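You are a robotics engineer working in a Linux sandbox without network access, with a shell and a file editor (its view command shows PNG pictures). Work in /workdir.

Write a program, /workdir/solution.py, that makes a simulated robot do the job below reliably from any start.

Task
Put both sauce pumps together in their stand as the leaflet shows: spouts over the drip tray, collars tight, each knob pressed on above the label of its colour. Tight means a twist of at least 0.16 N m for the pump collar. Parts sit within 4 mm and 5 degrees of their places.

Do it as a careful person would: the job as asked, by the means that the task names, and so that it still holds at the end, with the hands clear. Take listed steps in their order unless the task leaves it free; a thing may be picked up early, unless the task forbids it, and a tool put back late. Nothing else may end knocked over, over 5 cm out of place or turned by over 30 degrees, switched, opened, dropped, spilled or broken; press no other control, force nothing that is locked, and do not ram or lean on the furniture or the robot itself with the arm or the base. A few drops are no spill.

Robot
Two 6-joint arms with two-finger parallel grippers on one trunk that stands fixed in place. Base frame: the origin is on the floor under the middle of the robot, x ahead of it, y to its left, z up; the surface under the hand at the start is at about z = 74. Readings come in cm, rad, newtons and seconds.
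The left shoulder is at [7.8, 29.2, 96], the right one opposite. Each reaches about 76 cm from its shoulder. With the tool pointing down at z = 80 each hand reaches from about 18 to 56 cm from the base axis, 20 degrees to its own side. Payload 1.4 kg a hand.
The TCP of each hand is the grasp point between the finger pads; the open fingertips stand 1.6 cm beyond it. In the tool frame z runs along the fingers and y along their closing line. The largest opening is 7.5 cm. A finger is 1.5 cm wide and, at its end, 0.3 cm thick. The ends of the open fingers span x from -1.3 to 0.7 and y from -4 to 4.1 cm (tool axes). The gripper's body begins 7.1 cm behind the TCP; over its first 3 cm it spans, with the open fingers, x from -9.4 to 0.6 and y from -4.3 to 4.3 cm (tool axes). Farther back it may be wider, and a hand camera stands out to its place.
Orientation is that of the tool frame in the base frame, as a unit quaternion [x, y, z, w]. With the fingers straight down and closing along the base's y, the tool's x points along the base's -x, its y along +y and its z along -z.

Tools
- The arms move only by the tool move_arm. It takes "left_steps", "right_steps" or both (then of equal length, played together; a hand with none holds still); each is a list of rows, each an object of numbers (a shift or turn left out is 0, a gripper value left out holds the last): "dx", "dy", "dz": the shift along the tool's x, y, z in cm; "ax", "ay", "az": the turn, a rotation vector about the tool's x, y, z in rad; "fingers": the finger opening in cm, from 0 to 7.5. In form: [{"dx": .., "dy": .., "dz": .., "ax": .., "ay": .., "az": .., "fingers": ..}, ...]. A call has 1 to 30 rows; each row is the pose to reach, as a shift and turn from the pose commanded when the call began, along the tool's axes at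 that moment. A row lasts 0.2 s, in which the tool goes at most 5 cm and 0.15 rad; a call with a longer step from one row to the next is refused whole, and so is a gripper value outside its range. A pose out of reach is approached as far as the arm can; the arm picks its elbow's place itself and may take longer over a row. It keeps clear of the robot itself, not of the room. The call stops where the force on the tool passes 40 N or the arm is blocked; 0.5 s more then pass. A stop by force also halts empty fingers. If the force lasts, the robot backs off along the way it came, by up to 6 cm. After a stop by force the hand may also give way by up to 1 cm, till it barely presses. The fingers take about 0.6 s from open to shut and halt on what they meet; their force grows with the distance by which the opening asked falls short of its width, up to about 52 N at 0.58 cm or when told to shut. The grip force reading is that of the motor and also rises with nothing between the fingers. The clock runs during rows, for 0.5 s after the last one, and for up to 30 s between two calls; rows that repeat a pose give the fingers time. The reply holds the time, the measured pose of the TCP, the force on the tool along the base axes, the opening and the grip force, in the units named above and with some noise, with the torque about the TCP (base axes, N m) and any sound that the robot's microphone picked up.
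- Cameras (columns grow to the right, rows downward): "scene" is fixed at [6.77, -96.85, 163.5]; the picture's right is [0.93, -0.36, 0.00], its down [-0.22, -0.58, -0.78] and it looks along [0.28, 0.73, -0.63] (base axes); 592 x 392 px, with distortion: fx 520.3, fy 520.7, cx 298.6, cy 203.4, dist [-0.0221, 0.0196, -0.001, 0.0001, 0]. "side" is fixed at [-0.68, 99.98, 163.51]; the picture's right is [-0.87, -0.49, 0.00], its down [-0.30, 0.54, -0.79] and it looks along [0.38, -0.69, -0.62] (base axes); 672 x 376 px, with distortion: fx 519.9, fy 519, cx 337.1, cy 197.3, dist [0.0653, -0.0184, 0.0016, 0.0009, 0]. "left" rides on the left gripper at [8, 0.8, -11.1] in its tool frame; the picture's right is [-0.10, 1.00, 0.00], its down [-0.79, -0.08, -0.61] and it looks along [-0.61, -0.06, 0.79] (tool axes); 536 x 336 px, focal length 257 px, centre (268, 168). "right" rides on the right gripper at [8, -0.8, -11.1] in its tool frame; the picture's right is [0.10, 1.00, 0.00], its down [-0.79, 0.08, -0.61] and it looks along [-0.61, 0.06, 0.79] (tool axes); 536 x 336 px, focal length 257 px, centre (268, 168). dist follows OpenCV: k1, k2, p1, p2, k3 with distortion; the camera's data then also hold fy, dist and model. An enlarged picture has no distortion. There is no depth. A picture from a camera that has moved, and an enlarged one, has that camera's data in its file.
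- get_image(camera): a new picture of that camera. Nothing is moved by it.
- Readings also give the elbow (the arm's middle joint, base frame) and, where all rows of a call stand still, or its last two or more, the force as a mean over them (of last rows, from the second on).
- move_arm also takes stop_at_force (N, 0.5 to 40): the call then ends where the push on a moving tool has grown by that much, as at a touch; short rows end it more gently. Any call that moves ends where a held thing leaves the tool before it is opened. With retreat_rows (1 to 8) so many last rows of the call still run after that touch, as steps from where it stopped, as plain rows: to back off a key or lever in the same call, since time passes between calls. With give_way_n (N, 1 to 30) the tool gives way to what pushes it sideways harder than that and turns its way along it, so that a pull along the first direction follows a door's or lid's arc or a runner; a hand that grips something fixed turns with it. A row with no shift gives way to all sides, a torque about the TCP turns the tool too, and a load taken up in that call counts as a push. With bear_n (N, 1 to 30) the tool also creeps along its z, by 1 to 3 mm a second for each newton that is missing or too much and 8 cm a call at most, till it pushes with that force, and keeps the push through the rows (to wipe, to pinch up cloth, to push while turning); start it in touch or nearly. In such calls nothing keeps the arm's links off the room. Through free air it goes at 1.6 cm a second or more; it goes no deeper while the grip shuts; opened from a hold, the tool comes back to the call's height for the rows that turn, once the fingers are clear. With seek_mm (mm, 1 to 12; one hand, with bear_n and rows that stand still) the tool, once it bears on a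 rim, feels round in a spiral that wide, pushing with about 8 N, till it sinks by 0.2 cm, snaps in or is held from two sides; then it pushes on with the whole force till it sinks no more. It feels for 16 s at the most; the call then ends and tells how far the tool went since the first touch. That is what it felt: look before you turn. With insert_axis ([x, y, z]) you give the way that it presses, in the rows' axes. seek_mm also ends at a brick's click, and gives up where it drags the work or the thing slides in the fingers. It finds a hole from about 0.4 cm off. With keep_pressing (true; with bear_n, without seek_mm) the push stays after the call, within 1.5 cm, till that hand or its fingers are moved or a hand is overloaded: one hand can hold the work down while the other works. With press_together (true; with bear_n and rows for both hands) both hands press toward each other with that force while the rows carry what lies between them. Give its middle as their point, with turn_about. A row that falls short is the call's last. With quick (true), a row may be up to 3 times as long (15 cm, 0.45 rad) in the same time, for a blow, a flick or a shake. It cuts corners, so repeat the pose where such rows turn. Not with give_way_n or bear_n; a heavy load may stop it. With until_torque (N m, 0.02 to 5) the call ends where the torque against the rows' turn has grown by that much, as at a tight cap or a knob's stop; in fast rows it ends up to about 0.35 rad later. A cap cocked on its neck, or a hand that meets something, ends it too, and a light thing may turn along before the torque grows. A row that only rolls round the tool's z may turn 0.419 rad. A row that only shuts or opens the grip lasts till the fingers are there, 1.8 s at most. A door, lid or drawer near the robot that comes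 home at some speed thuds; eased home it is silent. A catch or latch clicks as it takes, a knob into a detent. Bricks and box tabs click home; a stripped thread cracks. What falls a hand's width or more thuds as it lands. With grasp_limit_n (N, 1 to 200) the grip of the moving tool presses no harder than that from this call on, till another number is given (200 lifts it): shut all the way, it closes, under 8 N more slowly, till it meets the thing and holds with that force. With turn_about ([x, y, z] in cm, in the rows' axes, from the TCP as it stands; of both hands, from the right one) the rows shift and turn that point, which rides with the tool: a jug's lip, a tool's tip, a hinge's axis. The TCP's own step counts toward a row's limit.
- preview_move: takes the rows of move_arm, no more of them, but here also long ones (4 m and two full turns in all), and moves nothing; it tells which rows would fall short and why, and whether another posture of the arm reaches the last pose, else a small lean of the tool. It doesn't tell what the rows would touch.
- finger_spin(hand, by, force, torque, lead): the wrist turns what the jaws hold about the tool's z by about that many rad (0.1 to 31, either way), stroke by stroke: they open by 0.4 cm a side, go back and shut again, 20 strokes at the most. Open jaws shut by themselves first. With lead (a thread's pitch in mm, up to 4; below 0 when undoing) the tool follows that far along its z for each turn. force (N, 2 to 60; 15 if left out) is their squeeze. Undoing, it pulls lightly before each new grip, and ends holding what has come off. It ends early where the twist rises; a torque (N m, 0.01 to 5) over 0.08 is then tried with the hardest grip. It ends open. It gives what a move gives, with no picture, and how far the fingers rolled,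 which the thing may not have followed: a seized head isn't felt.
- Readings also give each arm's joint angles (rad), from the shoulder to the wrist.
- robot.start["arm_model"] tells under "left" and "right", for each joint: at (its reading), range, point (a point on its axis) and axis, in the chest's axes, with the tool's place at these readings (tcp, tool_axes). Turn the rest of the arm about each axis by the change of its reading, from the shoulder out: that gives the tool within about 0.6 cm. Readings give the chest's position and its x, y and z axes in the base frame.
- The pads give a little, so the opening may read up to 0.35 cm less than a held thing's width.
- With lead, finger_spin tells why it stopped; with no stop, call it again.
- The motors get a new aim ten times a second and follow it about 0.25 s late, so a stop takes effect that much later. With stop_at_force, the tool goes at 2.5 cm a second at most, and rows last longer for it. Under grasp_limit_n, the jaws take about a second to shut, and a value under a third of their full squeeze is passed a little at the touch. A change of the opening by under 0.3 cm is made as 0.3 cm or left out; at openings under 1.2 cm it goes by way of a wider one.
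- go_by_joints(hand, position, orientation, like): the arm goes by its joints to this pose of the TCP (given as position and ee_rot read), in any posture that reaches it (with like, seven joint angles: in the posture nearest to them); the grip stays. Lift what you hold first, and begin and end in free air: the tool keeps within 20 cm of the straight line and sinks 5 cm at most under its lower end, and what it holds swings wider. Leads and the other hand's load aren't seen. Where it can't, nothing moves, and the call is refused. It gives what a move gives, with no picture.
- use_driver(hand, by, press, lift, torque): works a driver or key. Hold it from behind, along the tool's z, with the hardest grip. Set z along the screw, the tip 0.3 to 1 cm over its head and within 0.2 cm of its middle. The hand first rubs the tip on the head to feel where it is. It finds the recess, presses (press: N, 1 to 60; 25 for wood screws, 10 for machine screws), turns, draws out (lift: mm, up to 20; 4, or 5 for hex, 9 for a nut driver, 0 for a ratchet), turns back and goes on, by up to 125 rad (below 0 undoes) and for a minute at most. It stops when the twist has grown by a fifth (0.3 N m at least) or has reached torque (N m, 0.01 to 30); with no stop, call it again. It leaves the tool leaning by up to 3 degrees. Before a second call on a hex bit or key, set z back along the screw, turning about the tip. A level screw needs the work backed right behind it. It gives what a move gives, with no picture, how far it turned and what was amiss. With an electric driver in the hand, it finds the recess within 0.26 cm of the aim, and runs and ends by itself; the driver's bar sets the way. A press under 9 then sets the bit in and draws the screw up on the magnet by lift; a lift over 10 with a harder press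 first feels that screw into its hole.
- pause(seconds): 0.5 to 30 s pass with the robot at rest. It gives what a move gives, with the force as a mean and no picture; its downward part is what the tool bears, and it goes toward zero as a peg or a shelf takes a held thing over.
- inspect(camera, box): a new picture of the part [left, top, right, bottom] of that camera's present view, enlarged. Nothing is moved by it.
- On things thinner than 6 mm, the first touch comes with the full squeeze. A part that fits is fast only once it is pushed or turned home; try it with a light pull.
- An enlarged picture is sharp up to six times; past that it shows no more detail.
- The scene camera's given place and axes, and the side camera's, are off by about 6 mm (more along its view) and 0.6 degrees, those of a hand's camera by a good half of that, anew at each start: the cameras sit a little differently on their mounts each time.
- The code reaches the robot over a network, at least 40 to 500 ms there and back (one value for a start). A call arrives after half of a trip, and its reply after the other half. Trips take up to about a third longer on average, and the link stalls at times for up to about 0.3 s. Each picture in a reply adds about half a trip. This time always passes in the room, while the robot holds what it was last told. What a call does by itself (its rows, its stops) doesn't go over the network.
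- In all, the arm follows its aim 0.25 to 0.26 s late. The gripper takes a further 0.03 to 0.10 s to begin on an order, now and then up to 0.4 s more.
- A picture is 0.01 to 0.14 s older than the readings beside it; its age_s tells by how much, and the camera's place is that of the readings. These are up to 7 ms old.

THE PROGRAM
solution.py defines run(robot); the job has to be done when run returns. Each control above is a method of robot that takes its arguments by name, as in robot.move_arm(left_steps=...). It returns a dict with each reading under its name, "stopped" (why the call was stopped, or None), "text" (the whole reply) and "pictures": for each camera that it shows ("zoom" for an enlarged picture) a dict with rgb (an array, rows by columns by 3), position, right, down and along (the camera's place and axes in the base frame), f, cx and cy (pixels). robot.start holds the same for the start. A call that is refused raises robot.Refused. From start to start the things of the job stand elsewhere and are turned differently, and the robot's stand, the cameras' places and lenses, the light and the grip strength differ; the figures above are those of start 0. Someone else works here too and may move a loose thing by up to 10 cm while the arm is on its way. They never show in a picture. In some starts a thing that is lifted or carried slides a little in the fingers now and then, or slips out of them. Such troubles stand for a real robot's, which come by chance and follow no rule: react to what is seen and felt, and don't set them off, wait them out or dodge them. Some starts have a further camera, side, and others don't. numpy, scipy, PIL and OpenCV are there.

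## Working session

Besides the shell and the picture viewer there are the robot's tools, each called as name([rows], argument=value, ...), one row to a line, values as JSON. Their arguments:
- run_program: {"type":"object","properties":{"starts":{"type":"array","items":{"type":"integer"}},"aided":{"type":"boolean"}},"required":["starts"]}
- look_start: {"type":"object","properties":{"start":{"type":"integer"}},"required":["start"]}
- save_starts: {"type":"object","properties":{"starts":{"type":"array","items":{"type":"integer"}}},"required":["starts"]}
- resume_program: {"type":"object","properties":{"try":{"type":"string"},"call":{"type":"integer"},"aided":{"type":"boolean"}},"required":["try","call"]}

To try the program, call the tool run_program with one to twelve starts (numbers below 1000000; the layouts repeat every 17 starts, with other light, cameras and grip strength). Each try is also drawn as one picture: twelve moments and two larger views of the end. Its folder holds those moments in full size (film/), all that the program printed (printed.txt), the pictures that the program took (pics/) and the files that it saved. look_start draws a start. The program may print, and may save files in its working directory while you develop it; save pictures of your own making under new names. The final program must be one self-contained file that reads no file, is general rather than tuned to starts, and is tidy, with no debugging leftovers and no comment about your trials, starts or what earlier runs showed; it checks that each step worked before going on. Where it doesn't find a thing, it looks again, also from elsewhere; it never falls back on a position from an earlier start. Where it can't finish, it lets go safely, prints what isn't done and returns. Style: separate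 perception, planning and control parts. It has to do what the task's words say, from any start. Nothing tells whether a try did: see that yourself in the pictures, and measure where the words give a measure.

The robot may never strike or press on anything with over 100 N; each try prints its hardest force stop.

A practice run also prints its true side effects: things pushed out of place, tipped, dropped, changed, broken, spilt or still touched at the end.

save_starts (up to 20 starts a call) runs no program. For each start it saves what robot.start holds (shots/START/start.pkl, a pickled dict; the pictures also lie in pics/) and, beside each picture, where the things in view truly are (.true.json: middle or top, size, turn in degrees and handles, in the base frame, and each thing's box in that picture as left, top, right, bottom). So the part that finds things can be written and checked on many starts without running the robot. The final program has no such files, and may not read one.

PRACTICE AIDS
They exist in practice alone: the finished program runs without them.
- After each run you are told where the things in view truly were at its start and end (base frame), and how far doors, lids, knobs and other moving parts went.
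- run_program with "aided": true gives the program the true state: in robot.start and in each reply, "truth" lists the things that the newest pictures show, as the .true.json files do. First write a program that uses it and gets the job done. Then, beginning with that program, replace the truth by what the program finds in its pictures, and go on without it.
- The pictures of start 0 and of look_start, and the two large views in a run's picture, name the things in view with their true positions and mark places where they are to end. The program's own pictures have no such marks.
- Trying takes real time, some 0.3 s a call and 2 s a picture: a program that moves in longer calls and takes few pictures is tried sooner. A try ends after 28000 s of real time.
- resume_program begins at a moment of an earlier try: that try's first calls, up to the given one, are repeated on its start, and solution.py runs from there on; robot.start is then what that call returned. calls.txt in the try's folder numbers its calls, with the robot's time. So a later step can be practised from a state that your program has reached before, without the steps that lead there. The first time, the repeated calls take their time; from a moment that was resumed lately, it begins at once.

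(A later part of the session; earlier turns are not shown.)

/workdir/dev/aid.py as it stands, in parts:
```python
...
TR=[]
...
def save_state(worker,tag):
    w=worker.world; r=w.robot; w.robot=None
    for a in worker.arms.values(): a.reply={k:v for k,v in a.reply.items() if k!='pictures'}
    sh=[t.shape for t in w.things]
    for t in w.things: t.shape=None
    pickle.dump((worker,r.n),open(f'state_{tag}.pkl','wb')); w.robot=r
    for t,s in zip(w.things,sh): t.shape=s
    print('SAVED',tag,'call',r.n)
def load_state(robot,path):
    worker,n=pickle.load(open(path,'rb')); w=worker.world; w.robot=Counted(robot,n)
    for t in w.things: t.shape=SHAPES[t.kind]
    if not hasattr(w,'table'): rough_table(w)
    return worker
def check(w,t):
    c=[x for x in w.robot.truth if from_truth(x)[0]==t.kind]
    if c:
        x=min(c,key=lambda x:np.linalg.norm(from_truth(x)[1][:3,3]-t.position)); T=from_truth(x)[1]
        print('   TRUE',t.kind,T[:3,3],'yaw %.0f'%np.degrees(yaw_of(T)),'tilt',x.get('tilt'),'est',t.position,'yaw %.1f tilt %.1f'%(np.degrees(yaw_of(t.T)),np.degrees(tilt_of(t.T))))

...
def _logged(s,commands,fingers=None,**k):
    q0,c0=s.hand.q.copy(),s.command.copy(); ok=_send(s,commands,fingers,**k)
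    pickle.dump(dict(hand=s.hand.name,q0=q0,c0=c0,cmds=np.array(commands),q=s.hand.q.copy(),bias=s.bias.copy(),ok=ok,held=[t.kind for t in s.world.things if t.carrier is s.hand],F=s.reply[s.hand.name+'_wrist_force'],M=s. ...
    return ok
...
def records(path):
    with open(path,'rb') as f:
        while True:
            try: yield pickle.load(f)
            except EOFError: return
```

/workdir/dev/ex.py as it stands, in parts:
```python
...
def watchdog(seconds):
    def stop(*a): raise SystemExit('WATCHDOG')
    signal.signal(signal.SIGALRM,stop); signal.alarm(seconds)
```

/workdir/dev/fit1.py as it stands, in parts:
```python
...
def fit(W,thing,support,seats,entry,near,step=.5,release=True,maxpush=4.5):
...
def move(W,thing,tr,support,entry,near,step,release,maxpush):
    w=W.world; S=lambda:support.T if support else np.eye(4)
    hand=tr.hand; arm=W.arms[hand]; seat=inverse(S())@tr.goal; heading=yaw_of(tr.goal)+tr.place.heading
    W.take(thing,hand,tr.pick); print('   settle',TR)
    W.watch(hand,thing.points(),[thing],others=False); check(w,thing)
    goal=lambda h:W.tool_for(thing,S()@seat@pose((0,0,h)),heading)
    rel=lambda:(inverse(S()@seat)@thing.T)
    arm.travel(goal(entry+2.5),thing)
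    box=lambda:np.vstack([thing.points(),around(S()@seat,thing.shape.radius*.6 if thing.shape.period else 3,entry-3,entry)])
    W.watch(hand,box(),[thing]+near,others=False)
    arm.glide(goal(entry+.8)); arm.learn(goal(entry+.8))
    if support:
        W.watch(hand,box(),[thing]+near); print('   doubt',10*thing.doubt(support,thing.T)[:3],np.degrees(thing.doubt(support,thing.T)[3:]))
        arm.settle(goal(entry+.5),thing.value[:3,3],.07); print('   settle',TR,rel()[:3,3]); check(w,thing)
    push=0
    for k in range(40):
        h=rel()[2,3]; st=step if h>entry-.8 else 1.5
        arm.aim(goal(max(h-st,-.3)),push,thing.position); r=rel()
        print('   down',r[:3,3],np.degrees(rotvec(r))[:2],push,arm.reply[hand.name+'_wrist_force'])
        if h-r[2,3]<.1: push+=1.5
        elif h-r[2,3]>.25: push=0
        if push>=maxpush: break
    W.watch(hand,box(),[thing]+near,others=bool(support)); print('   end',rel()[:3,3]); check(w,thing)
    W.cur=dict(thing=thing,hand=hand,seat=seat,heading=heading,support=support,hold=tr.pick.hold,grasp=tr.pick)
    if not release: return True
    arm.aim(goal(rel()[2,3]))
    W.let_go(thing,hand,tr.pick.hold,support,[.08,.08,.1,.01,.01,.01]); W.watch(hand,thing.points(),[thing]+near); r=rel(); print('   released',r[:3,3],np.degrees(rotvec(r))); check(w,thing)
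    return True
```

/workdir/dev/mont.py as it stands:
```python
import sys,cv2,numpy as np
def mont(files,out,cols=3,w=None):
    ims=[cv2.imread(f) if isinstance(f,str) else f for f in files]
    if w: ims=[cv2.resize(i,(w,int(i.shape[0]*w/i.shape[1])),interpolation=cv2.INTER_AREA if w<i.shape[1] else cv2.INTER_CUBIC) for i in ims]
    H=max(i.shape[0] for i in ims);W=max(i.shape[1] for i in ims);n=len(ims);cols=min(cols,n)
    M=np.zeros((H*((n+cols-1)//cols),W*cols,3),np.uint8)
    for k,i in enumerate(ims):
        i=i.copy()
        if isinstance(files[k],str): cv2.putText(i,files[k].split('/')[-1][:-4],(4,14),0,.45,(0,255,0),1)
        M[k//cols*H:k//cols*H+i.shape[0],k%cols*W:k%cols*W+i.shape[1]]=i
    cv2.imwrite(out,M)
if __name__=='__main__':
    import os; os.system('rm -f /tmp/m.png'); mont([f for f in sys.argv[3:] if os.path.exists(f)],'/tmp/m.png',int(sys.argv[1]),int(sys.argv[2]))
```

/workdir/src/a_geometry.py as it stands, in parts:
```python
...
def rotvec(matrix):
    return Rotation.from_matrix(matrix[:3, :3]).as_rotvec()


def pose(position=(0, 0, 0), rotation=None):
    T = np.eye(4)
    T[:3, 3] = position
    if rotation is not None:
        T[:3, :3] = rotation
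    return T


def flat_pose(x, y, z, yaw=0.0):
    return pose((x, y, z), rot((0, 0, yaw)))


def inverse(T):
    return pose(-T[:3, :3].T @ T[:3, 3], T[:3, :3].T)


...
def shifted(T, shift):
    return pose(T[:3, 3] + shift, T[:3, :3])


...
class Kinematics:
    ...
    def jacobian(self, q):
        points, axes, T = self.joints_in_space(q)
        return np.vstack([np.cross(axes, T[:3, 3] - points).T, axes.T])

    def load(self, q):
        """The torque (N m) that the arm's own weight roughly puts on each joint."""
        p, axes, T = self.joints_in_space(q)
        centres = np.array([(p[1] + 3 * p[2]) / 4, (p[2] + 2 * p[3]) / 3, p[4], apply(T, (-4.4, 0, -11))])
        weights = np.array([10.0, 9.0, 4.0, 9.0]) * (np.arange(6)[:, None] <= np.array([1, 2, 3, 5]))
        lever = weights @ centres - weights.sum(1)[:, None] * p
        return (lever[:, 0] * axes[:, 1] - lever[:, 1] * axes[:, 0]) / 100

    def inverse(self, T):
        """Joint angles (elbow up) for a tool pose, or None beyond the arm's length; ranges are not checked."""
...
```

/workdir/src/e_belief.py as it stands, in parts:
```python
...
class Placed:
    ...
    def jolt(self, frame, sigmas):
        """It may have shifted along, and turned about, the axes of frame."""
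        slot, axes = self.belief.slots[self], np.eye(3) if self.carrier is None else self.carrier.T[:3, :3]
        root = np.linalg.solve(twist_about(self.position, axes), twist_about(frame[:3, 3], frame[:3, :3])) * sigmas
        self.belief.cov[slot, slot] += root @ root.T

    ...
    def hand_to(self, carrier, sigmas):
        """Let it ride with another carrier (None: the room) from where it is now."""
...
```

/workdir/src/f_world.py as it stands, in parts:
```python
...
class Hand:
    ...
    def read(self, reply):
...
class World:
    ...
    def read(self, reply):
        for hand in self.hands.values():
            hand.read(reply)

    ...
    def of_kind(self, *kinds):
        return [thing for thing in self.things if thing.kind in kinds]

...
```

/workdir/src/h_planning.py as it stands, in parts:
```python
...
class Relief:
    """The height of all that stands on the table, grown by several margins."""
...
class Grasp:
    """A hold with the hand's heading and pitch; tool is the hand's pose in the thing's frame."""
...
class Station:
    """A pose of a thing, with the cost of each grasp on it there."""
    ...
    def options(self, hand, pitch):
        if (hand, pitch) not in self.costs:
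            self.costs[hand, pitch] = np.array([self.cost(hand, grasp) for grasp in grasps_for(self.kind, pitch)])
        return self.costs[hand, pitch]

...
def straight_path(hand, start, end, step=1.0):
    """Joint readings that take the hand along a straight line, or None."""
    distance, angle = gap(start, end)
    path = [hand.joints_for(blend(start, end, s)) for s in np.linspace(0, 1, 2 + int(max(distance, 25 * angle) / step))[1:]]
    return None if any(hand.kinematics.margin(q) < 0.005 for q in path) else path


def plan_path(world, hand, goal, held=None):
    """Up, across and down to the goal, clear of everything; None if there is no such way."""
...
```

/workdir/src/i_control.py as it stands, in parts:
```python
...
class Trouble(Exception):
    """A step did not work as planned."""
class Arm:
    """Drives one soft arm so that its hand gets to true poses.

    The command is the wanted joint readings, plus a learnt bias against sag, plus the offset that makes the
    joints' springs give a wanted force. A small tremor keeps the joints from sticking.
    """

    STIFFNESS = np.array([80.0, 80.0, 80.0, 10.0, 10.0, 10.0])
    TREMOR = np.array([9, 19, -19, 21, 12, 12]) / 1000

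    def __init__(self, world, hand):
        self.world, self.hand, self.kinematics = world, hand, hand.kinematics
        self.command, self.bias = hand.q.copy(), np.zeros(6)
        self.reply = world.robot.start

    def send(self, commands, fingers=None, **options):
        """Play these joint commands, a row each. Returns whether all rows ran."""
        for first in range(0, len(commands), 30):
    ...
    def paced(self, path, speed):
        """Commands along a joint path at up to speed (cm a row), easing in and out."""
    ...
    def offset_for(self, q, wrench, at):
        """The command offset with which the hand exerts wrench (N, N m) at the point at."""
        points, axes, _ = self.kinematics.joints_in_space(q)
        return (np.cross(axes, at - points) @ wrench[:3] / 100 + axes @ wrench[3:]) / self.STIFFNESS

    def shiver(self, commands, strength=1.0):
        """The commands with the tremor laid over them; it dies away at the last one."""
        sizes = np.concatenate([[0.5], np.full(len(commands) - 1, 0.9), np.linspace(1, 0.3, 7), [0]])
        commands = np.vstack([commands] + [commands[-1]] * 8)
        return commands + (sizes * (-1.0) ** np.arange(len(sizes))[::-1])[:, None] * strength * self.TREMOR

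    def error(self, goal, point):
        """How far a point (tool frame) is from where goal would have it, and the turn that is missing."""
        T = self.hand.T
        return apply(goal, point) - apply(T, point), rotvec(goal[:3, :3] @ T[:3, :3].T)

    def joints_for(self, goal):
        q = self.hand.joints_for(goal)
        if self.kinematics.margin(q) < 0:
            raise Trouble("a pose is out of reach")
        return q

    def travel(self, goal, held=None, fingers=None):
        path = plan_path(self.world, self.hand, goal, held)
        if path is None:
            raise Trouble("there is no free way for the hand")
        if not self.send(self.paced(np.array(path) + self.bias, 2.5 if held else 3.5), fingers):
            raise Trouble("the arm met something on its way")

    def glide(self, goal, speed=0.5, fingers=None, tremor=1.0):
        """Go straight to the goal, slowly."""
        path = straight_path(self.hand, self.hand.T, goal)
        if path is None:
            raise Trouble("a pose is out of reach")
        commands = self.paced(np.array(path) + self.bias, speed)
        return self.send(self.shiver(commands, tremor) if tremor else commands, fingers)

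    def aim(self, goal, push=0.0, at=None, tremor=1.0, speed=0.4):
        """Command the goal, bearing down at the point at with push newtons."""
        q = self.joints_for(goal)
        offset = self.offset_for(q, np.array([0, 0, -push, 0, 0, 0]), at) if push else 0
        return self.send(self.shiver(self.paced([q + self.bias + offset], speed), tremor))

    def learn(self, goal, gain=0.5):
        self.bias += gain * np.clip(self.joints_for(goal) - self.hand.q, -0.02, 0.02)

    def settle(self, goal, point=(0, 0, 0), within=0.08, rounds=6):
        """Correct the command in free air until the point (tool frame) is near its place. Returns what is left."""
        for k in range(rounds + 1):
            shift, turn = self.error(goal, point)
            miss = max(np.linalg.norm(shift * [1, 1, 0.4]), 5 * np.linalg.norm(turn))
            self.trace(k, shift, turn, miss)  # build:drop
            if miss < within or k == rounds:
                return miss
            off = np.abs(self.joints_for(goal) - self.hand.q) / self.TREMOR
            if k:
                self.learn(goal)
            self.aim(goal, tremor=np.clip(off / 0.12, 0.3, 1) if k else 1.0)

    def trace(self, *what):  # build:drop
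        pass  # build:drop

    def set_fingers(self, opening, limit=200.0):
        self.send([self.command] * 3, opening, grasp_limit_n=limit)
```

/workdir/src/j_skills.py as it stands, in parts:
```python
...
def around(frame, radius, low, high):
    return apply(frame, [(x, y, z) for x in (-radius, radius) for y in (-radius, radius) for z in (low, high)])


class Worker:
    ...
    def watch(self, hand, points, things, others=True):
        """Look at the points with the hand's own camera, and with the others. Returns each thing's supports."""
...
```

resume_program(try="019_start0", call=380, aided=true)

```text
start 0: the program ran to its end; ended at 1052 s after 111 calls; force stops 0; side effects: none; picture: runs/020_start0/film.png
truly, at the start (base frame, cm): sauce jar middle [51.1, 17.2, 78.0], turned -96.0 degrees; pump lid middle [58.8, 34.0, 76.8], turned -5.0 degrees; pump barrel middle [38.3, 44.0, 79.0], turned -165.0 degrees; pump plunger middle [40.5, 31.2, 81.1], turned -90.0 degrees; sauce jar middle [50.1, -18.0, 78.0], turned -85.0 degrees; pump lid middle [69.8, -31.9, 76.8], turned 120.0 degrees; pump barrel middle [33.7, 26.4, 79.0], turned -94.0 degrees; pump plunger middle [40.5, 20.2, 81.1], turned -90.0 degrees; drip tray middle [35.2, 4.0, 74.9], turned -96.0 degrees; pump collar middle [39.3, -21.9, 75.4], turned 99.0 degrees; red pump knob middle [40.6, -28.7, 75.5], turned -77.0 degrees; pump collar middle [34.8, -14.4, 75.4], turned 107.0 degrees; yellow pump knob middle [32.8, -31.2, 75.5], turned -146.0 degrees
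truly, at the end (base frame, cm): sauce jar middle [56.4, 6.9, 78.4], turned -90.0 degrees; pump lid middle [54.8, 6.9, 84.5], turned -90.0 degrees; pump barrel middle [57.8, 7.0, 80.6], turned 156.0 degrees; pump plunger middle [57.7, 7.0, 82.9], turned -110.0 degrees; sauce jar middle [56.7, -3.6, 78.4], turned -90.0 degrees; pump lid middle [55.1, -3.4, 84.5], turned -90.0 degrees; pump barrel middle [58.2, -3.4, 80.6], turned -150.0 degrees; pump plunger middle [58.2, -3.4, 82.9], turned -121.0 degrees; drip tray middle [47.6, 1.5, 75.3], turned -90.0 degrees; pump collar middle [39.3, -21.9, 75.4], turned 99.0 degrees; red pump knob middle [40.6, -28.7, 75.5], turned -77.0 degrees; pump collar middle [34.8, -14.4, 75.4], turned 107.0 degrees; yellow pump knob middle [32.8, -31.2, 75.5], turned -146.0 degrees; sauce pump leaflet middle [78.7, -0.2, 87.3], turned -84.0 degrees; herb dip pot middle [49.5, 47.5, 75.1], turned -80.0 degrees; pizza box lid flap middle [46.5, 58.9, 74.1], turned to 0.0 degrees (shut 90.0, open 0.0)
truly, parts that move: pizza box lid flap turns from 90 (shut) to 0 (open) degrees: 0 at the start, 0 to 0 on the way, 0 at the end; pizza box right lid wing turns from 90 (shut) to 0 (open) degrees: 0 at the start, 0 to 0 on the way, 0 at the end
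, 30, array([58., -4.]), 0)] 0.8
  v17 right x3.6 s0.95 u1.8  plun95 rack96
  v18 right x1.7 s0.83 u2.5  plun83
   closed 0.86 52.3
   settle [3.7, 2.3, 1.9, 1.2, 1.5]
  v19 right x1.7 s0.93 u2.0  plun93
   TRUE plunger [40.4 20.2 76.9] yaw -90 tilt 1 est [40.38 20.05 77.1 ] yaw -89.9 tilt 0.9
  v20 right x1.6 s0.93 u0.7  plun93
  v21 right x1.6 s0.90 u0.2  plun90
  v22 scene x5.3 s0.76 u1.5  plun72 stan93 lid68 barr75
  v23 left x4.2 s0.73 u1.8  plun59 lid81 barr73
  v24 side x5.4 s0.76 u3.1  plun79 stan82 lid71 barr81
   doubt [0.19 0.18 0.15] [0.3  0.32 4.02]
   settle [1.2, 2.4, 1.3, 1.0, 0.3] [-0.02 -0.02 10.3 ]
   TRUE plunger [58.  -3.5 86.1] yaw -121 tilt 0 est [58.01 -3.49 86.22] yaw -120.4 tilt 0.4
   down [0.01 0.04 9.84] [0.13 0.  ] 0 [5.8, 2.5, 0.9]
   down [0.13 0.07 9.55] [ 0.46 -0.1 ] 0 [0.0, -0.9, -0.4]
   down [0.05 0.07 9.31] [ 0.67 -0.11] 0 [0.0, -0.4, 0.1]
   down [0.16 0.03 9.28] [0.82 0.07] 0 [-0.6, -0.7, -1.0]
   down [-0.48 -0.32  8.34] [-1.24  0.07] 1.5 [0.9, 0.5, 0.6]
   down [0.03 0.04 7.3 ] [0.56 0.  ] 0 [2.6, 0.9, 1.2]
   down [0.24 0.11 6.61] [ 1.05 -0.14] 0 [1.3, 0.6, 0.9]
   down [0.2  0.2  5.75] [ 0.99 -0.02] 0 [-2.8, -1.6, 0.2]
   down [0.22 0.09 4.97] [ 0.86 -0.02] 0 [1.1, 1.3, 1.2]
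   down [0.06 0.04 4.07] [0.59 0.08] 0 [0.5, -0.9, 1.1]
   down [0.13 0.09 3.08] [ 0.73 -0.05] 0 [2.3, 1.9, 0.8]
   down [0.13 0.06 2.35] [ 0.8  -0.13] 0 [-0.2, -0.4, 0.0]
   down [0.13 0.09 1.58] [ 0.73 -0.13] 0 [-2.9, -1.2, 0.0]
   down [0.3  0.19 0.93] [0.94 0.09] 0 [0.8, 0.9, 0.3]
   down [0.3  0.17 0.41] [ 1.08 -0.03] 0 [0.0, -0.2, 0.9]
   down [0.23 0.2  0.38] [ 0.94 -0.14] 0 [-6.1, -2.8, 1.1]
   down [0.2  0.23 0.33] [ 0.8  -0.03] 1.5 [-3.0, -1.3, 2.5]
   down [0.19 0.06 0.27] [ 0.6  -0.01] 3.0 [-0.1, 0.3, 3.0]
  v25 right x1.6 s0.64 u2.6  plun88 lid74 barr43
  v26 scene x6.0 s0.57 u1.3  plun36 stan88 lid40 barr35
  v27 left x5.5 s0.75 u2.2  plun75 stan86 lid77 barr51
  v28 side x6.0 s0.51 u1.6  plun56 stan87 lid38 barr36
   end [0.14 0.03 0.31]
   TRUE plunger [58.2 -3.4 76.2] yaw -121 tilt 1 est [58.15 -3.42 76.22] yaw -120.2 tilt 0.3
  v29 right x2.8 s0.79 u1.9  plun69 lid71 barr86
  v30 scene x6.0 s0.64 u2.1  plun85 stan93 lid42 barr33
  v31 left x5.5 s0.77 u1.4  plun79 stan93 lid79 barr50
  v32 side x6.0 s0.51 u2.3  plun72 stan89 lid34 barr34
   released [0.2  0.11 0.39] [   0.55   -0.17 -120.01]
   TRUE plunger [58.2 -3.4 76.2] yaw -121 tilt 0 est [58.2  -3.33 76.3 ] yaw -120.3 tilt 0.3
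SAVED plungers call 491
113.69807577133179
```

```bash
cd /workdir; grep -v "^  v" runs/020_start0/printed.txt | head -40; cd runs/020_start0; python3 ../../dev/mont.py 3 560 $(ls v02[1-9]*.jpg)
```

```text
[array([-0.7 , -0.51,  2.37,  1.1 ,  0.7 , -1.42])]
[array([-0.67, -0.44,  2.35,  1.13,  0.69, -1.43])]
PLAN plunger [(2.6, 'left', 50, 0, 340, array([58.,  7.]), 0)] 0.8
   closed 0.86 51.7
   settle [1.7, 1.1, 0.7]
   TRUE plunger [40.1 31.2 77.7] yaw -90 tilt 1 est [40.04 31.21 77.86] yaw -90.1 tilt 0.5
   doubt [0.21 0.2  0.15] [0.32 0.3  4.05]
   settle [3.2, 2.5, 3.0, 0.7, 1.2, 0.4] [-0.01  0.03 10.29]
   TRUE plunger [57.6  7.  86. ] yaw -110 tilt 0 est [57.69  6.9  86.19] yaw -110.1 tilt 0.2
   down [-0.04  0.12  9.83] [-0.04  0.02] 0 [1.9, -1.2, 1.4]
   down [ 0.12 -0.08  9.7 ] [ 0.27 -0.48] 0 [-1.9, 1.2, -1.7]
   down [ 0.09 -0.01  9.55] [ 0.28 -0.32] 0 [-0.8, -0.2, -0.3]
   down [ 0.18 -0.07  9.54] [ 0.41 -0.56] 0 [2.9, -2.2, 0.7]
   down [-0.38  0.23  8.82] [-0.39  0.68] 1.5 [1.1, -0.7, 0.9]
   down [-0.01  0.04  7.72] [ 0.24 -0.42] 0 [1.2, 0.2, 0.0]
   down [ 0.11 -0.02  6.93] [ 0.4  -0.57] 0 [-2.2, 1.7, -1.1]
   down [ 0.17 -0.03  6.23] [ 0.46 -0.69] 0 [-2.2, 0.7, -0.5]
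   down [ 0.26 -0.06  5.54] [ 0.65 -0.8 ] 0 [0.2, -0.2, -0.9]
   down [ 0.2  -0.05  4.59] [ 0.5  -0.74] 0 [-1.4, 0.9, -0.9]
   down [ 0.26 -0.07  3.81] [ 0.53 -0.8 ] 0 [0.8, 0.5, 0.7]
   down [ 0.28 -0.02  3.04] [ 0.58 -0.68] 0 [0.5, 0.3, 0.4]
   down [ 0.36 -0.1   2.31] [ 0.61 -0.74] 0 [-0.2, -0.8, 0.8]
   down [ 0.27 -0.05  1.56] [ 0.58 -0.68] 0 [-4.2, 2.1, 0.1]
   down [ 0.35 -0.13  0.8 ] [ 0.53 -0.72] 0 [0.9, -0.8, 1.6]
   down [ 0.32 -0.03  0.41] [ 0.51 -0.57] 0 [-1.7, 1.5, 0.0]
   down [ 0.3  -0.07  0.4 ] [ 0.52 -0.57] 0 [0.1, 0.2, 0.0]
   down [ 0.24 -0.02  0.29] [ 0.32 -0.54] 1.5 [1.0, -0.6, 2.3]
   down [ 0.32 -0.09  0.3 ] [ 0.41 -0.87] 1.5 [-0.3, 0.6, 1.5]
   down [ 0.21 -0.09  0.22] [ 0.37 -0.51] 3.0 [1.8, -0.7, 4.0]
   end [0.1  0.01 0.27]
   TRUE plunger [57.9  7.  76.2] yaw -110 tilt 0 est [57.79  6.9  76.16] yaw -109.8 tilt 0.4
   released [-0.01  0.08  0.33] [  -0.08   -0.17 -109.51]
   TRUE plunger [57.7  7.  76.2] yaw -110 tilt 0 est [57.71  7.   76.22] yaw -109.7 tilt 0.0
PLAN plunger [(2.7, 'right', 54, 60, 30, array([58., -4.]), 0)] 0.8
   closed 0.86 52.3
   settle [3.7, 2.3, 1.9, 1.2, 1.5]
   TRUE plunger [40.4 20.2 76.9] yaw -90 tilt 1 est [40.38 20.05 77.1 ] yaw -89.9 tilt 0.9
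   doubt [0.19 0.18 0.15] [0.3  0.32 4.02]
   settle [1.2, 2.4, 1.3, 1.0, 0.3] [-0.02 -0.02 10.3 ]
   TRUE plunger [58.  -3.5 86.1] yaw -121 tilt 0 est [58.01 -3.49 86.22] yaw -120.4 tilt 0.4
```

View /tmp/m.png

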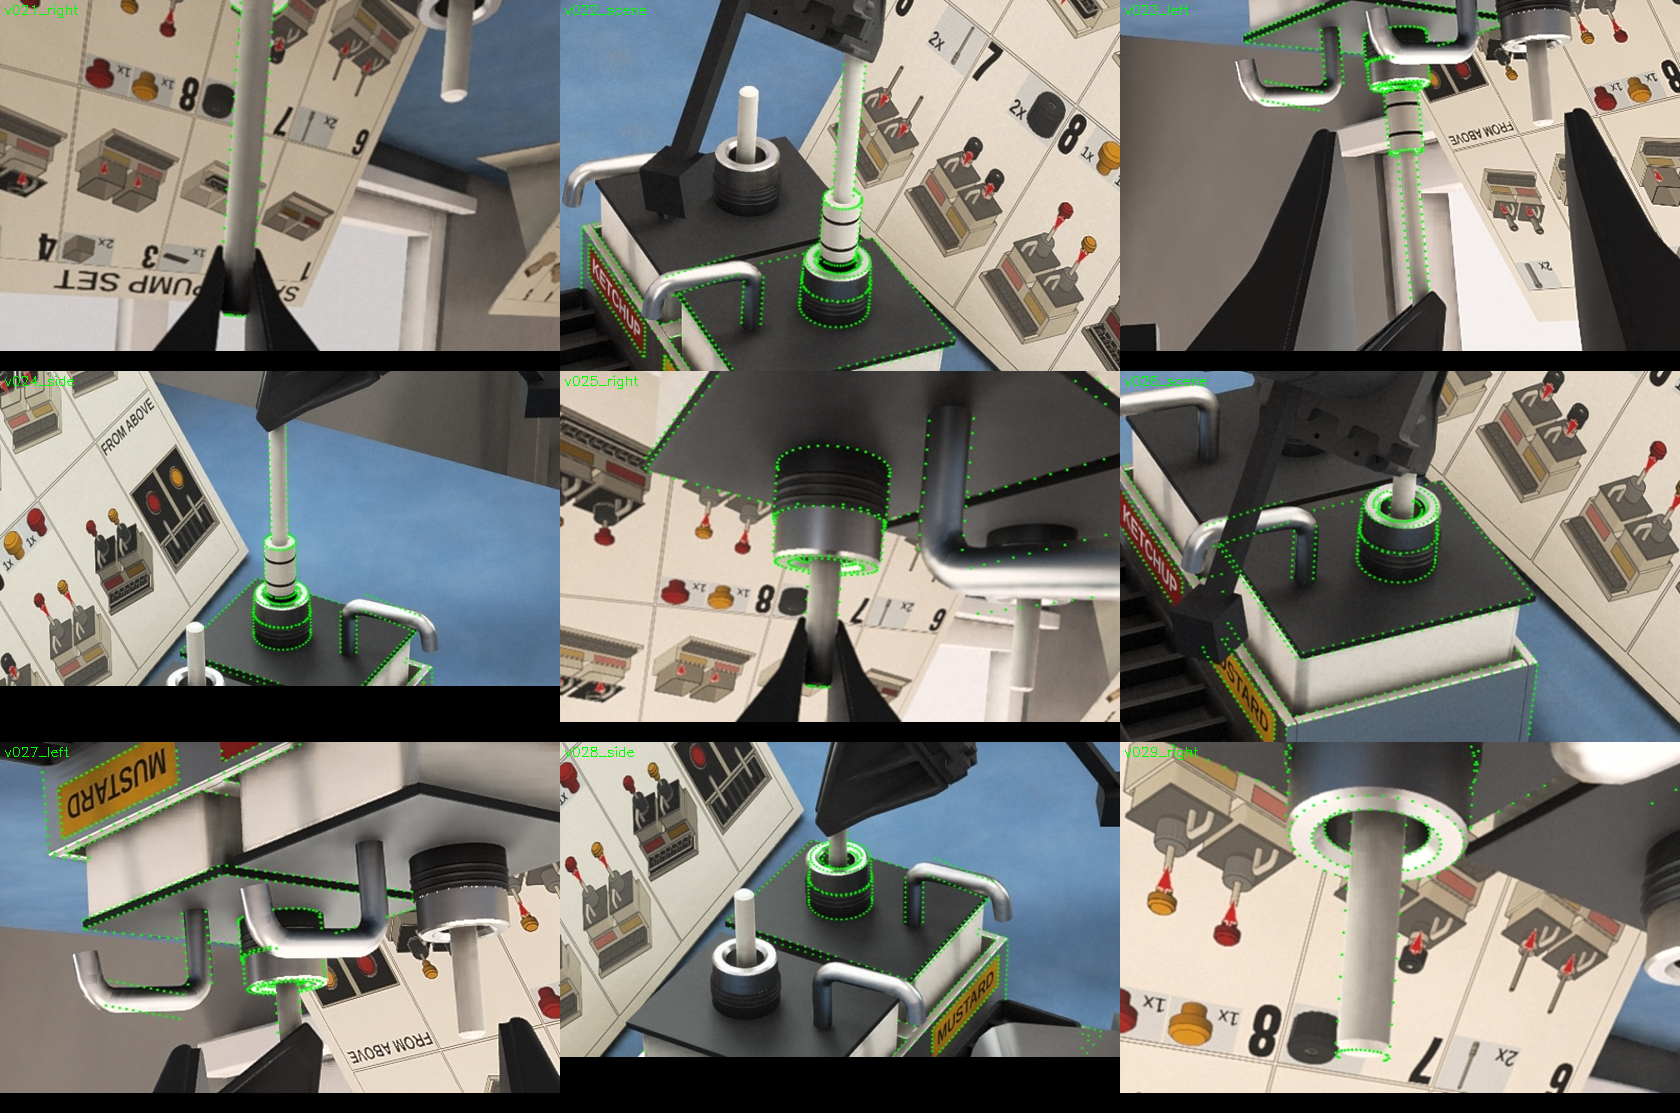

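```bash
cd /workdir; cat > /tmp/a.py <<'E'
import sys; sys.path.insert(0,'/workdir/dev')
from aid import *
np.set_printoptions(precision=0,suppress=True,linewidth=200,formatter={'float':lambda v:'%4.0f'%v})
for r in list(records('/workdir/runs/020_start0/moves.pkl'))[:46]:
    c=r['cmds']; tr=np.abs(c[-3]-c[-4])/2*1000 if len(c)>8 else np.zeros(6)
    print(r['hand'][0],'%2d'%len(c),'dc',1000*(c[-1]-r['c0']),'dq',1000*(r['q']-r['q0']),'cmd-q',1000*(c[-1]-r['q']),'bias',1000*r['bias'],'tr%2.0f'%tr[1])
E
timeout 100 python3 /tmp/a.py
```

```text
r 19 dc [-1204 -1100  807 1120 -1145 -1679] dq [-1187 -1103  785 1112 -1131 -1655] cmd-q [ -16   -5   12   14  -15  -21] bias [   0  -11   -5  -11    2    1] tr35
l 11 dc [ 837   10  395 -1245  543 1477] dq [ 831   -9  396 -1230  527 1464] cmd-q [   6   12    3  -12   10    9] bias [   3   -3   -2   -9    5   -1] tr 1
l  9 dc [   3    0   -1   -1    2    2] dq [   5   14    5  -14    7   10] cmd-q [   4   -2   -3    2    5    1] bias [   3   -3   -2   -9    5   -1] tr 9
l  9 dc [   0    1   -0    5   -0    1] dq [   3    0    0    1    2    4] cmd-q [   1   -1   -3    6    3   -2] bias [   3   -2   -2   -4    5    0] tr 3
l  9 dc [  -1    0   -0    5   -1   -1] dq [  -3    0    0    6    0    0] cmd-q [   3   -1   -4    5    2   -3] bias [   2   -2   -3    1    4   -1] tr 3
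l 20 dc [  -0  132  112 -244   -0   -0] dq [   2  136  108 -246    2   -2] cmd-q [   1   -5    1    7   -0   -1] bias [   2   -2   -3    1    4   -1] tr 9
l  9 dc [  -2   -7    4    1   -0   -1] dq [  -2   -5    4    3    0   -2] cmd-q [   1   -7    0    5   -0   -0] bias [   2   -2   -3    1    4   -1] tr 9
l  9 dc [  -1   -2    2    2   -2    0] dq [  -2   -4    1    4   -4    0] cmd-q [   2   -5    1    3    1   -0] bias [   2   -4   -1    3    2   -1] tr 9
l  3 dc [   0    0    0    0    0    0] dq [   0    0    0    0    0    0] cmd-q [   2   -5    1    3    1   -0] bias [   2   -4   -1    3    2   -1] tr 0
l  6 dc [   0 -121 -105  226    1    0] dq [   2 -111  -94  219    0    0] cmd-q [   1  -15  -10    9    3    0] bias [   2   -4   -1    3    2   -1] tr 0
l 18 dc [ 496  765 -1271  513  104  104] dq [ 489  743 -1276  517  103   98] cmd-q [   8    7   -6    6    4    6] bias [   2   -4   -1    3    2   -1] tr20
l 13 dc [   1    1   66  -67    0    0] dq [   5    9   56  -61    2    4] cmd-q [   4   -2    5   -0    2    2] bias [   2   -4   -1    3    2   -1] tr 9
l 10 dc [   0  -10   37  -33   -0    3] dq [   3   -4   42  -31    2    3] cmd-q [   1   -8   -0   -2   -1    2] bias [   3   -3    2    1    2    1] tr 9
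l  9 dc [  -1   -2   -0   -1   -1    1] dq [  -1    0    0    1   -4    0] cmd-q [   1  -10   -1   -4    2    3] bias [   2   -6    1   -0    1    1] tr 9
l  9 dc [  -0   -2   -1   -2    1    1] dq [   0   -3    0   -7    4    2] cmd-q [   1  -10   -2    1   -1    1] bias [   2   -8    0   -2    1    2] tr 9
l  9 dc [  -0   -1   -1    2   -1   -0] dq [  -2    0    0    4   -7    0] cmd-q [   3  -11   -2   -2    5    1] bias [   1   -9   -1   -1    0    2] tr 7
l  9 dc [   1   -1   -1   -0    2   -0] dq [   2   -2    0   -2    3    0] cmd-q [   2  -10   -3   -0    4    1] bias [   2  -10   -2   -1    2    1] tr 7
l 10 dc [   0    2   22  -24    0    0] dq [   0   -2   23  -21    4    2] cmd-q [   2   -6   -4   -3    0   -1] bias [   2  -10   -2   -1    2    1] tr 9
l 10 dc [   0    2   16  -18    0    0] dq [   1    0   10  -19   -2   -2] cmd-q [   1   -4    2   -2    2    1] bias [   2  -10   -2   -1    2    1] tr 9
l  9 dc [   0    1    4   -5    0    0] dq [   0    0    4   -2    2    0] cmd-q [   1   -3    2   -5    0    1] bias [   2  -10   -2   -1    2    1] tr 9
l  9 dc [   0    1    5   -6    0    0] dq [   0    0    3   -7    0    0] cmd-q [   1   -3    4   -3    0    1] bias [   2  -10   -2   -1    2    1] tr 9
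l 13 dc [   0   10    8   26   -1    0] dq [  -1    4   11    7   -2    0] cmd-q [   2    4    1   15    1    1] bias [   2  -10   -2   -1    2    1] tr 9
l 13 dc [   0   -1   42  -86    1    0] dq [   0    2   50  -71    0    0] cmd-q [   3    1   -6    1    3    1] bias [   2  -10   -2   -1    2    1] tr 9
l 12 dc [   0    9   31  -40    0    0] dq [   1    7   25  -35    4    2] cmd-q [   2    3    0   -4   -1   -0] bias [   2  -10   -2   -1    2    1] tr 9
l 11 dc [   0    7   21  -29    0    0] dq [   0    7   21  -30    0    0] cmd-q [   2    3    0   -3   -1   -0] bias [   2  -10   -2   -1    2    1] tr 9
l 11 dc [   0    7   18  -25    0    0] dq [   0    8   15  -26    0   -2] cmd-q [   2    2    3   -2   -1    2] bias [   2  -10   -2   -1    2    1] tr 9
l 11 dc [   0    8   17  -24    0    0] dq [   0    7   28  -33    0    2] cmd-q [   3    2   -8    7   -1   -0] bias [   2  -10   -2   -1    2    1] tr 9
l 11 dc [   0   11   22  -33    0    0] dq [   0   11   14  -26    0    0] cmd-q [   3    3   -0   -0   -0    0] bias [   2  -10   -2   -1    2    1] tr 9
l 11 dc [   0   10   17  -27    0    0] dq [   0   10   16  -25    0   -2] cmd-q [   3    3    0   -2   -0    2] bias [   2  -10   -2   -1    2    1] tr 9
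l 11 dc [   0   11   16  -26    0    0] dq [   2   13   12  -26    0    0] cmd-q [   1    1    4   -2   -0    2] bias [   2  -10   -2   -1    2    1] tr 9
l 11 dc [   0   11   14  -25    0    0] dq [   0    8   16  -23    0    0] cmd-q [   2    3    2   -4    0    3] bias [   2  -10   -2   -1    2    1] tr 9
l 11 dc [   0   12   13  -25    0    0] dq [   0   16   10  -26    1    2] cmd-q [   2   -1    5   -3   -1    1] bias [   2  -10   -2   -1    2    1] tr 9
l 10 dc [   0    6    6  -12    0    0] dq [  -2    5    9  -12   -1   -2] cmd-q [   4   -0    2   -3    0    3] bias [   2  -10   -2   -1    2    1] tr 9
l  9 dc [   0   -0    0    0   -0   -0] dq [   2    0    0    0    0    0] cmd-q [   2   -0    2   -3    0    3] bias [   2  -10   -2   -1    2    1] tr 9
l 13 dc [   0   10    8   26   -1    0] dq [  -2    0    0    2    0    3] cmd-q [   4   10   10   21   -1    0] bias [   2  -10   -2   -1    2    1] tr 9
l  9 dc [   0   -0   -0   -0   -0    0] dq [   0    0    2   -7   -2    0] cmd-q [   4   10    8   28    1    0] bias [   2  -10   -2   -1    2    1] tr 9
l 13 dc [   0   10    8   26   -1    0] dq [   2    2    0    3    2   -1] cmd-q [   2   18   16   51   -2    2] bias [   2  -10   -2   -1    2    1] tr 9
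l 19 dc [   1  -28  -27  -33    2   -0] dq [   0   -2  -11   21   -2    0] cmd-q [   3   -8   -0   -3    2    1] bias [   2  -10   -2   -1    2    1] tr 9
l  3 dc [   0    0    0    0    0    0] dq [   0    0    0    0    2    0] cmd-q [   3   -8   -0   -3    0    1] bias [   2  -10   -2   -1    2    1] tr 0
l 16 dc [  -2  -60  -98  156    2   -0] dq [   0  -57  -97  155    1   -2] cmd-q [   1  -10   -1   -2    1    3] bias [   2  -10   -2   -1    2    1] tr 9
l 17 dc [-1137 -1030  822  962 -925 -1484] dq [-1131 -1028  809  955 -914 -1475] cmd-q [  -4  -13   12    5  -10   -6] bias [   2  -10   -2   -1    2    1] tr36
r 24 dc [1617 1143 -956 -1049  772 1398] dq [1604 1136 -944 -1034  760 1381] cmd-q [   6   14  -12   -5    4    0] bias [   0  -11   -5  -11    2    1] tr14
r  9 dc [   3   -0   -3    0    1    1] dq [   9    7   -7   -5    7    1] cmd-q [   1    7   -8    0   -2    0] bias [   0  -11   -5  -11    2    1] tr 9
r 10 dc [  -0    9   -1    6   -2   -0] dq [   0   11   -3    7   -2    2] cmd-q [   1    6   -6   -1   -2   -2] bias [   0   -2   -7   -6   -0    1] tr 9
r  9 dc [   0    4    0    2   -1   -2] dq [   0    3    0   -2    0   -3] cmd-q [   1    7   -6    3   -2   -1] bias [   1    2   -6   -3   -1   -1] tr 9
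r 20 dc [   1   62   77 -139    1    1] dq [   1   65   68 -138    2    0] cmd-q [   1    4    3    1   -3    0] bias [   1    2   -6   -3   -1   -1] tr 9
```

```bash
cd /workdir; python3 - <<'E'
p='src/i_control.py'; s=open(p).read()
a=s.index("    def travel(self"); b=s.index("    def trace(self")
s=s[:a]+'''    def travel(self, goal, held=None, fingers=None):
        path = plan_path(self.world, self.hand, goal, held)
        if path is None:
            raise Trouble("there is no free way for the hand")
        self.lean_towards(path[-1] - path[max(-4, -len(path))])
        if not self.send(self.paced(np.array(path) + self.bias, 2.5 if held else 3.5), fingers):
            raise Trouble("the arm met something on its way")

    def lean_towards(self, change):
        self.lead = np.where(np.abs(change) > 0.0016, self.SLACK * np.sign(change), self.lead)

    def glide(self, goal, speed=0.5, fingers=None, tremor=1.0, wrench=None, at=None):
        """Go straight to the goal, slowly; with a wrench, exert it there on the point at."""
        path = straight_path(self.hand, self.hand.T, goal)
        if path is None:
            raise Trouble("a pose is out of reach")
        self.lean_towards(path[-1] - self.hand.q)
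        offset = 0 if wrench is None else self.offset_for(path[-1], np.array(wrench, float), at)
        commands = self.paced(np.array(path) + self.bias + self.lead + offset, speed)
        return self.send(self.shiver(commands, tremor) if np.any(tremor) else commands, fingers)

    def bear(self, goal, newtons, at):
        return self.glide(goal, 0.3, wrench=(0, 0, -newtons, 0, 0, 0), at=at)

    def learn(self, goal, gain=0.5):
        self.bias += gain * np.clip(self.joints_for(goal) - self.hand.q, -0.015, 0.015)

    def settle(self, goal, point=(0, 0, 0), within=0.08, rounds=6):
        """Move on in free air until the point (tool frame) is near its place. Returns what is left."""
        for k in range(rounds + 1):
            shift, turn = self.error(goal, point)
            miss = max(np.linalg.norm(shift * [1, 1, 0.4]), 5 * np.linalg.norm(turn))
            self.trace(k, shift, turn, miss)  # build:drop
            if miss < within or k == rounds:
                return miss
            off = np.abs(self.joints_for(goal) - self.hand.q) / self.TREMOR
            self.glide(goal, tremor=np.clip(off / 0.12, 0.3, 1) if k else 1.0)
            self.learn(goal)

'''+s[b:]
s=s.replace('''    TREMOR = np.array([9, 19, -19, 21, 12, 12]) / 1000
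''','''    TREMOR = np.array([9, 21, -19, 21, 12, 12]) / 1000
    SLACK = np.array([1.2, 4.5, 1.5, 1.5, 1.2, 1.2]) / 1000
''').replace("self.command, self.bias = hand.q.copy(), np.zeros(6)","self.command, self.bias, self.lead = hand.q.copy(), np.zeros(6), np.zeros(6)")
open(p,'w').write(s)
p='dev/aid.py'; s=open(p).read()
s=s.replace("    if not hasattr(w,'table')","    for a in worker.arms.values(): a.__dict__.setdefault('lead',np.zeros(6))\n    if not hasattr(w,'table')").replace("bias=s.bias.copy(),","bias=s.bias.copy(),lead=s.lead.copy(),load=s.kinematics.load(s.hand.q),")
open(p,'w').write(s)
p='dev/fit1.py'; s=open(p).read()
a=s.index("    push=0\n"); b=s.index("    W.watch(hand,box(),[thing]+near,others=bool(support))")
s=s[:a]+'''    tries=0; off=np.zeros(3)
    for k in range(30):
        h=rel()[2,3]; st=.8 if h>entry-.4 else min(2.,h+.2)
        if h<.15: break
        arm.glide(shifted(goal(h-st),off),.4); r=rel()
        print('   down',r[:3,3],np.degrees(rotvec(r))[:2],st)
        if h-r[2,3]>.6*st or r[2,3]<.15: continue
        arm.bear(shifted(goal(r[2,3]-.15),off),3,thing.position); h2=r[2,3]; r=rel(); print('   bear',r[:3,3],np.degrees(rotvec(r))[:2])
        if h2-r[2,3]>.25 or r[2,3]<.15: continue
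        tries+=1
        if tries>maxpush: break
        off=.12*np.array([math.cos(2.4*tries),math.sin(2.4*tries),0])*(tries>1)
        arm.settle(shifted(goal(r[2,3]+.45),off),thing.value[:3,3],.07,3); print('   hop',TR)
    arm.bear(goal(rel()[2,3]-.1),3,thing.position)
'''+s[b:]
s=s.replace("arm.aim(goal(rel()[2,3]))","arm.glide(goal(rel()[2,3]))")
open(p,'w').write(s)
E
cat > solution.py <<'E'
import sys; sys.path.insert(0,'/workdir/dev')
from fit1 import *
def run(robot):
    watchdog(1500); t0=time.time()
    W=load_state(robot,'/workdir/runs/020_start0/state_plungers.pkl'); w=W.world
    st=w.of_kind('stand')[0]; lids=w.of_kind('lid'); barrels=w.of_kind('barrel'); pl=w.of_kind('plunger'); co=w.of_kind('collar')
    fit(W,co[0],pl[1],[pose((0,0,8.2))],2.87,[st,lids[1],barrels[1],pl[1]],release=False,maxpush=2)
    save_state(W,'collar'); print(time.time()-t0)
E
```

```text
(no output)
```

resume_program(try="020_start0", call=491, aided=true)

```text
start 0: the program ran to its end; ended at 1118 s after 31 calls; force stops 0; side effects: pump collar0 is still touched; picture: runs/021_start0/film.png
truly, at the start (base frame, cm): sauce jar middle [51.1, 17.2, 78.0], turned -96.0 degrees; pump lid middle [58.8, 34.0, 76.8], turned -5.0 degrees; pump barrel middle [38.3, 44.0, 79.0], turned -165.0 degrees; pump plunger middle [40.5, 31.2, 81.1], turned -90.0 degrees; sauce jar middle [50.1, -18.0, 78.0], turned -85.0 degrees; pump lid middle [69.8, -31.9, 76.8], turned 120.0 degrees; pump barrel middle [33.7, 26.4, 79.0], turned -94.0 degrees; pump plunger middle [40.5, 20.2, 81.1], turned -90.0 degrees; drip tray middle [35.2, 4.0, 74.9], turned -96.0 degrees; pump collar middle [39.3, -21.9, 75.4], turned 99.0 degrees; red pump knob middle [40.6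, -28.7, 75.5], turned -77.0 degrees; pump collar middle [34.8, -14.4, 75.4], turned 107.0 degrees; yellow pump knob middle [32.8, -31.2, 75.5], turned -146.0 degrees
truly, at the end (base frame, cm): sauce jar middle [56.4, 6.9, 78.4], turned -90.0 degrees; pump lid middle [54.8, 6.9, 84.5], turned -90.0 degrees; pump barrel middle [57.8, 7.0, 80.6], turned 156.0 degrees; pump plunger middle [57.7, 7.0, 82.9], turned -110.0 degrees; sauce jar middle [56.7, -3.6, 78.4], turned -90.0 degrees; pump lid middle [54.9, -3.6, 84.6], turned -90.0 degrees; pump barrel middle [57.9, -3.6, 80.7], turned -145.0 degrees; pump plunger middle [57.9, -3.7, 82.9], turned -107.0 degrees; drip tray middle [47.6, 1.5, 75.3], turned -90.0 degrees; pump collar middle [58.0, -3.6, 85.4], turned 168.0 degrees; red pump knob middle [40.6, -28.7, 75.5], turned -77.0 degrees; pump collar middle [34.8, -14.4, 75.4], turned 107.0 degrees; yellow pump knob middle [32.8, -31.2, 75.5], turned -146.0 degrees; sauce pump leaflet middle [78.7, -0.2, 87.3], turned -84.0 degrees; herb dip pot middle [49.5, 47.5, 75.1], turned -80.0 degrees; pizza box lid flap middle [46.5, 58.9, 74.1], turned to 0.0 degrees (shut 90.0, open 0.0)
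truly, parts that move: pizza box lid flap turns from 90 (shut) to 0 (open) degrees: 0 at the start, 0 to 0 on the way, 0 at the end; pizza box right lid wing turns from 90 (shut) to 0 (open) degrees: 0 at the start, 0 to 0 on the way, 0 at the end
PLAN collar [(2.9, 'right', 46, 319, 30, array([58., -3.]), -120)] 0.9
  v1 right x3.5 s0.89 u1.1  coll90 knob87
  v2 right x4.8 s0.82 u0.8  coll82
   closed 4.43 51.9
   settle [1.2, 0.7]
  v3 right x4.8 s0.86 u0.8  coll86
   TRUE collar [ 39.2 -21.9  77.7] yaw 98 tilt 0 est [ 39.27 -21.9   77.7 ] yaw 99.6 tilt 0.3
  v4 right x1.7 s0.69 u2.3  coll76 lid59 barr73 plun57
  v5 right x1.8 s0.71 u1.6  coll81 lid57 barr74 plun85
  v6 scene x6.0 s0.56 u2.3  coll59 stan93 lid44 barr37 plun75
  v7 left x6.0 s0.74 u2.5  coll93 lid81 barr49 plun64
  v8 side x6.0 s0.52 u1.5  coll89 stan91 lid41 barr30 plun98
   doubt [0.14 0.16 0.14] [0.3  0.29 3.97]
   settle [2.2, 1.8, 1.0, 1.9, 0.9, 0.2] [-0.02 -0.    3.37]
   TRUE collar [58.2 -3.5 87.9] yaw 169 tilt 0 est [58.17 -3.36 87.87] yaw 169.8 tilt 0.3
   down [0.05 0.11 2.74] [0.19 0.06] 0.8
   down [-0.07  0.12  2.22] [-0.08  0.54] 0.8
   down [0.   0.12 0.26] [0.1  0.37] 2.0
   down [-0.02  0.24  0.04] [0.1  0.49] 0.4573598668408863
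  v9 right x3.3 s0.74 u1.4  coll82 lid44 plun99
  v10 scene x6.0 s0.53 u1.1  coll40 stan82 lid32
  v11 left x6.0 s0.69 u2.9  coll91 stan89 lid59
  v12 side x6.0 s0.49 u1.7  coll86 stan92 lid15 plun43
   end [ 0.26 -0.14 -0.44]
   TRUE collar [58.  -3.6 84. ] yaw 168 tilt 0 est [57.92 -3.53 84.06] yaw 169.6 tilt 0.5
SAVED collar call 522
40.995126247406006
```

```bash
cd /workdir; cat > dev/screw1.py <<'E'
from fit1 import *
def sweep(w,collar):
    S=Station('collar',flat_pose(*collar.position),Relief(w,[collar]),3); best=(0,)
    for hand in w.hands.values():
        for pitch in PITCHES:
            ok=np.roll(S.options(hand,pitch)<6,18); run=0
            for k,o in enumerate(ok):
                run=run+1 if o else 0
                if run and min(run,11)-3*pitch>best[0]: best=(min(run,11)-3*pitch,hand,pitch,(k-18)*10,(k-17-run)*10)
            if ok.any(): print(hand.name,round(np.degrees(pitch)),(np.flatnonzero(ok)-18)*10)
    return best[1:]
def shake(w,lid):
    lid.carrier.jolt(lid.carrier.T,[.12,.12,.01,.003,.003,.015]); lid.jolt(lid.T,[.08,.08,.03,.005,.005,.015])
def twist(arm):
    """wrench from the springs"""
    h=arm.hand; J=h.kinematics.jacobian(h.q).copy(); J[:3]/=100
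    return np.linalg.solve(J.T,arm.STIFFNESS*(arm.command-arm.bias-h.q))
def stroke(W,collar,hand,pitch,h0,h1,limit,push=4,rate=.08,**opt):
    w=W.world; arm=W.arms[hand]; hold=HOLDS['collar'][0]
    tool=lambda h,dz=0:flat_pose(*(collar.position+[0,0,dz]))@Grasp(hold,h,pitch).tool
    now=math.atan2(-hand.T[0,1],hand.T[1,1])
    path=[arm.joints_for(tool(h)) for h in np.linspace(now,h0,2+int(abs(h0-now)/.1))[1:]]
    arm.send(arm.paced(np.array(path)+arm.bias,3.))
    arm.settle(tool(h0),within=.12,rounds=3)
    arm.set_fingers(0,limit)
    hs=np.linspace(h0,h1,2+int(abs(h1-h0)/rate)); Q=np.array([arm.joints_for(tool(h,.35*(h-h0)/2/math.pi)) for h in hs])
    lead=arm.SLACK*np.tanh(np.gradient(Q,axis=0)/.003); off=np.array([arm.offset_for(q,np.array([0,0,-push,0,0,0]),collar.position) for q in Q])
    arm.send(arm.shiver(Q+arm.bias+lead+off),**opt)
    got=math.atan2(-hand.T[0,1],hand.T[1,1]); tw=twist(arm)
    print('stroke',TR,'open %.2f grip %.1f'%(hand.opening,arm.reply[hand.name+'_finger_force']),'lag %.1f'%np.degrees(got-h1),'W',tw,'M',arm.reply[hand.name+'_wrist_torque'],'d',(hand.T@inverse(tool(got)))[:3,:3]@collar.position+(hand.T@inverse(tool(got)))[:3,3]-collar.position)
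    arm.glide(tool(got)); arm.set_fingers(hold.opening)
E
cat > solution.py <<'E'
import sys; sys.path.insert(0,'/workdir/dev')
from screw1 import *
def run(robot):
    watchdog(1500); t0=time.time(); VERBOSE[0]=False
    W=load_state(robot,'/workdir/runs/021_start0/state_collar.pkl'); w=W.world
    st=w.of_kind('stand')[0]; lid=w.of_kind('lid')[1]; c=W.cur['thing']; hand=W.cur['hand']; arm=W.arms[hand]
    arm.glide(hand.T); c.hand_to(lid,np.zeros(6)); arm.set_fingers(6.2); c.jolt(c.T,[.05,.05,.05,.01,.01,0]); shake(w,lid)
    W.watch(hand,around(c.T,7,-4,6),[c,lid,st]); check(w,c)
    hand,pitch,h0,h1=sweep(w,c); print(hand.name,np.degrees(pitch),h0,h1)
    m=(h0+h1)/2; h0,h1=np.radians(min(h0,m+50)),np.radians(max(h1,m-50))
    arm.glide(flat_pose(*c.position)@Grasp(HOLDS['collar'][0],math.atan2(-hand.T[0,1],hand.T[1,1]),pitch).tool)
    for k in range(10):
        stroke(W,c,hand,pitch,h0,h1,10)
        shake(w,lid); c.jolt(c.T,[.02,.02,.08,.003,.003,0]); W.watch(hand,around(c.T,7,-4,6),[c,lid,st],others=k%3==0); check(w,c); check(w,lid)
        if k==3: save_state(W,'half')
    save_state(W,'screwed'); print(time.time()-t0)
E
```

```text
(no output)
```

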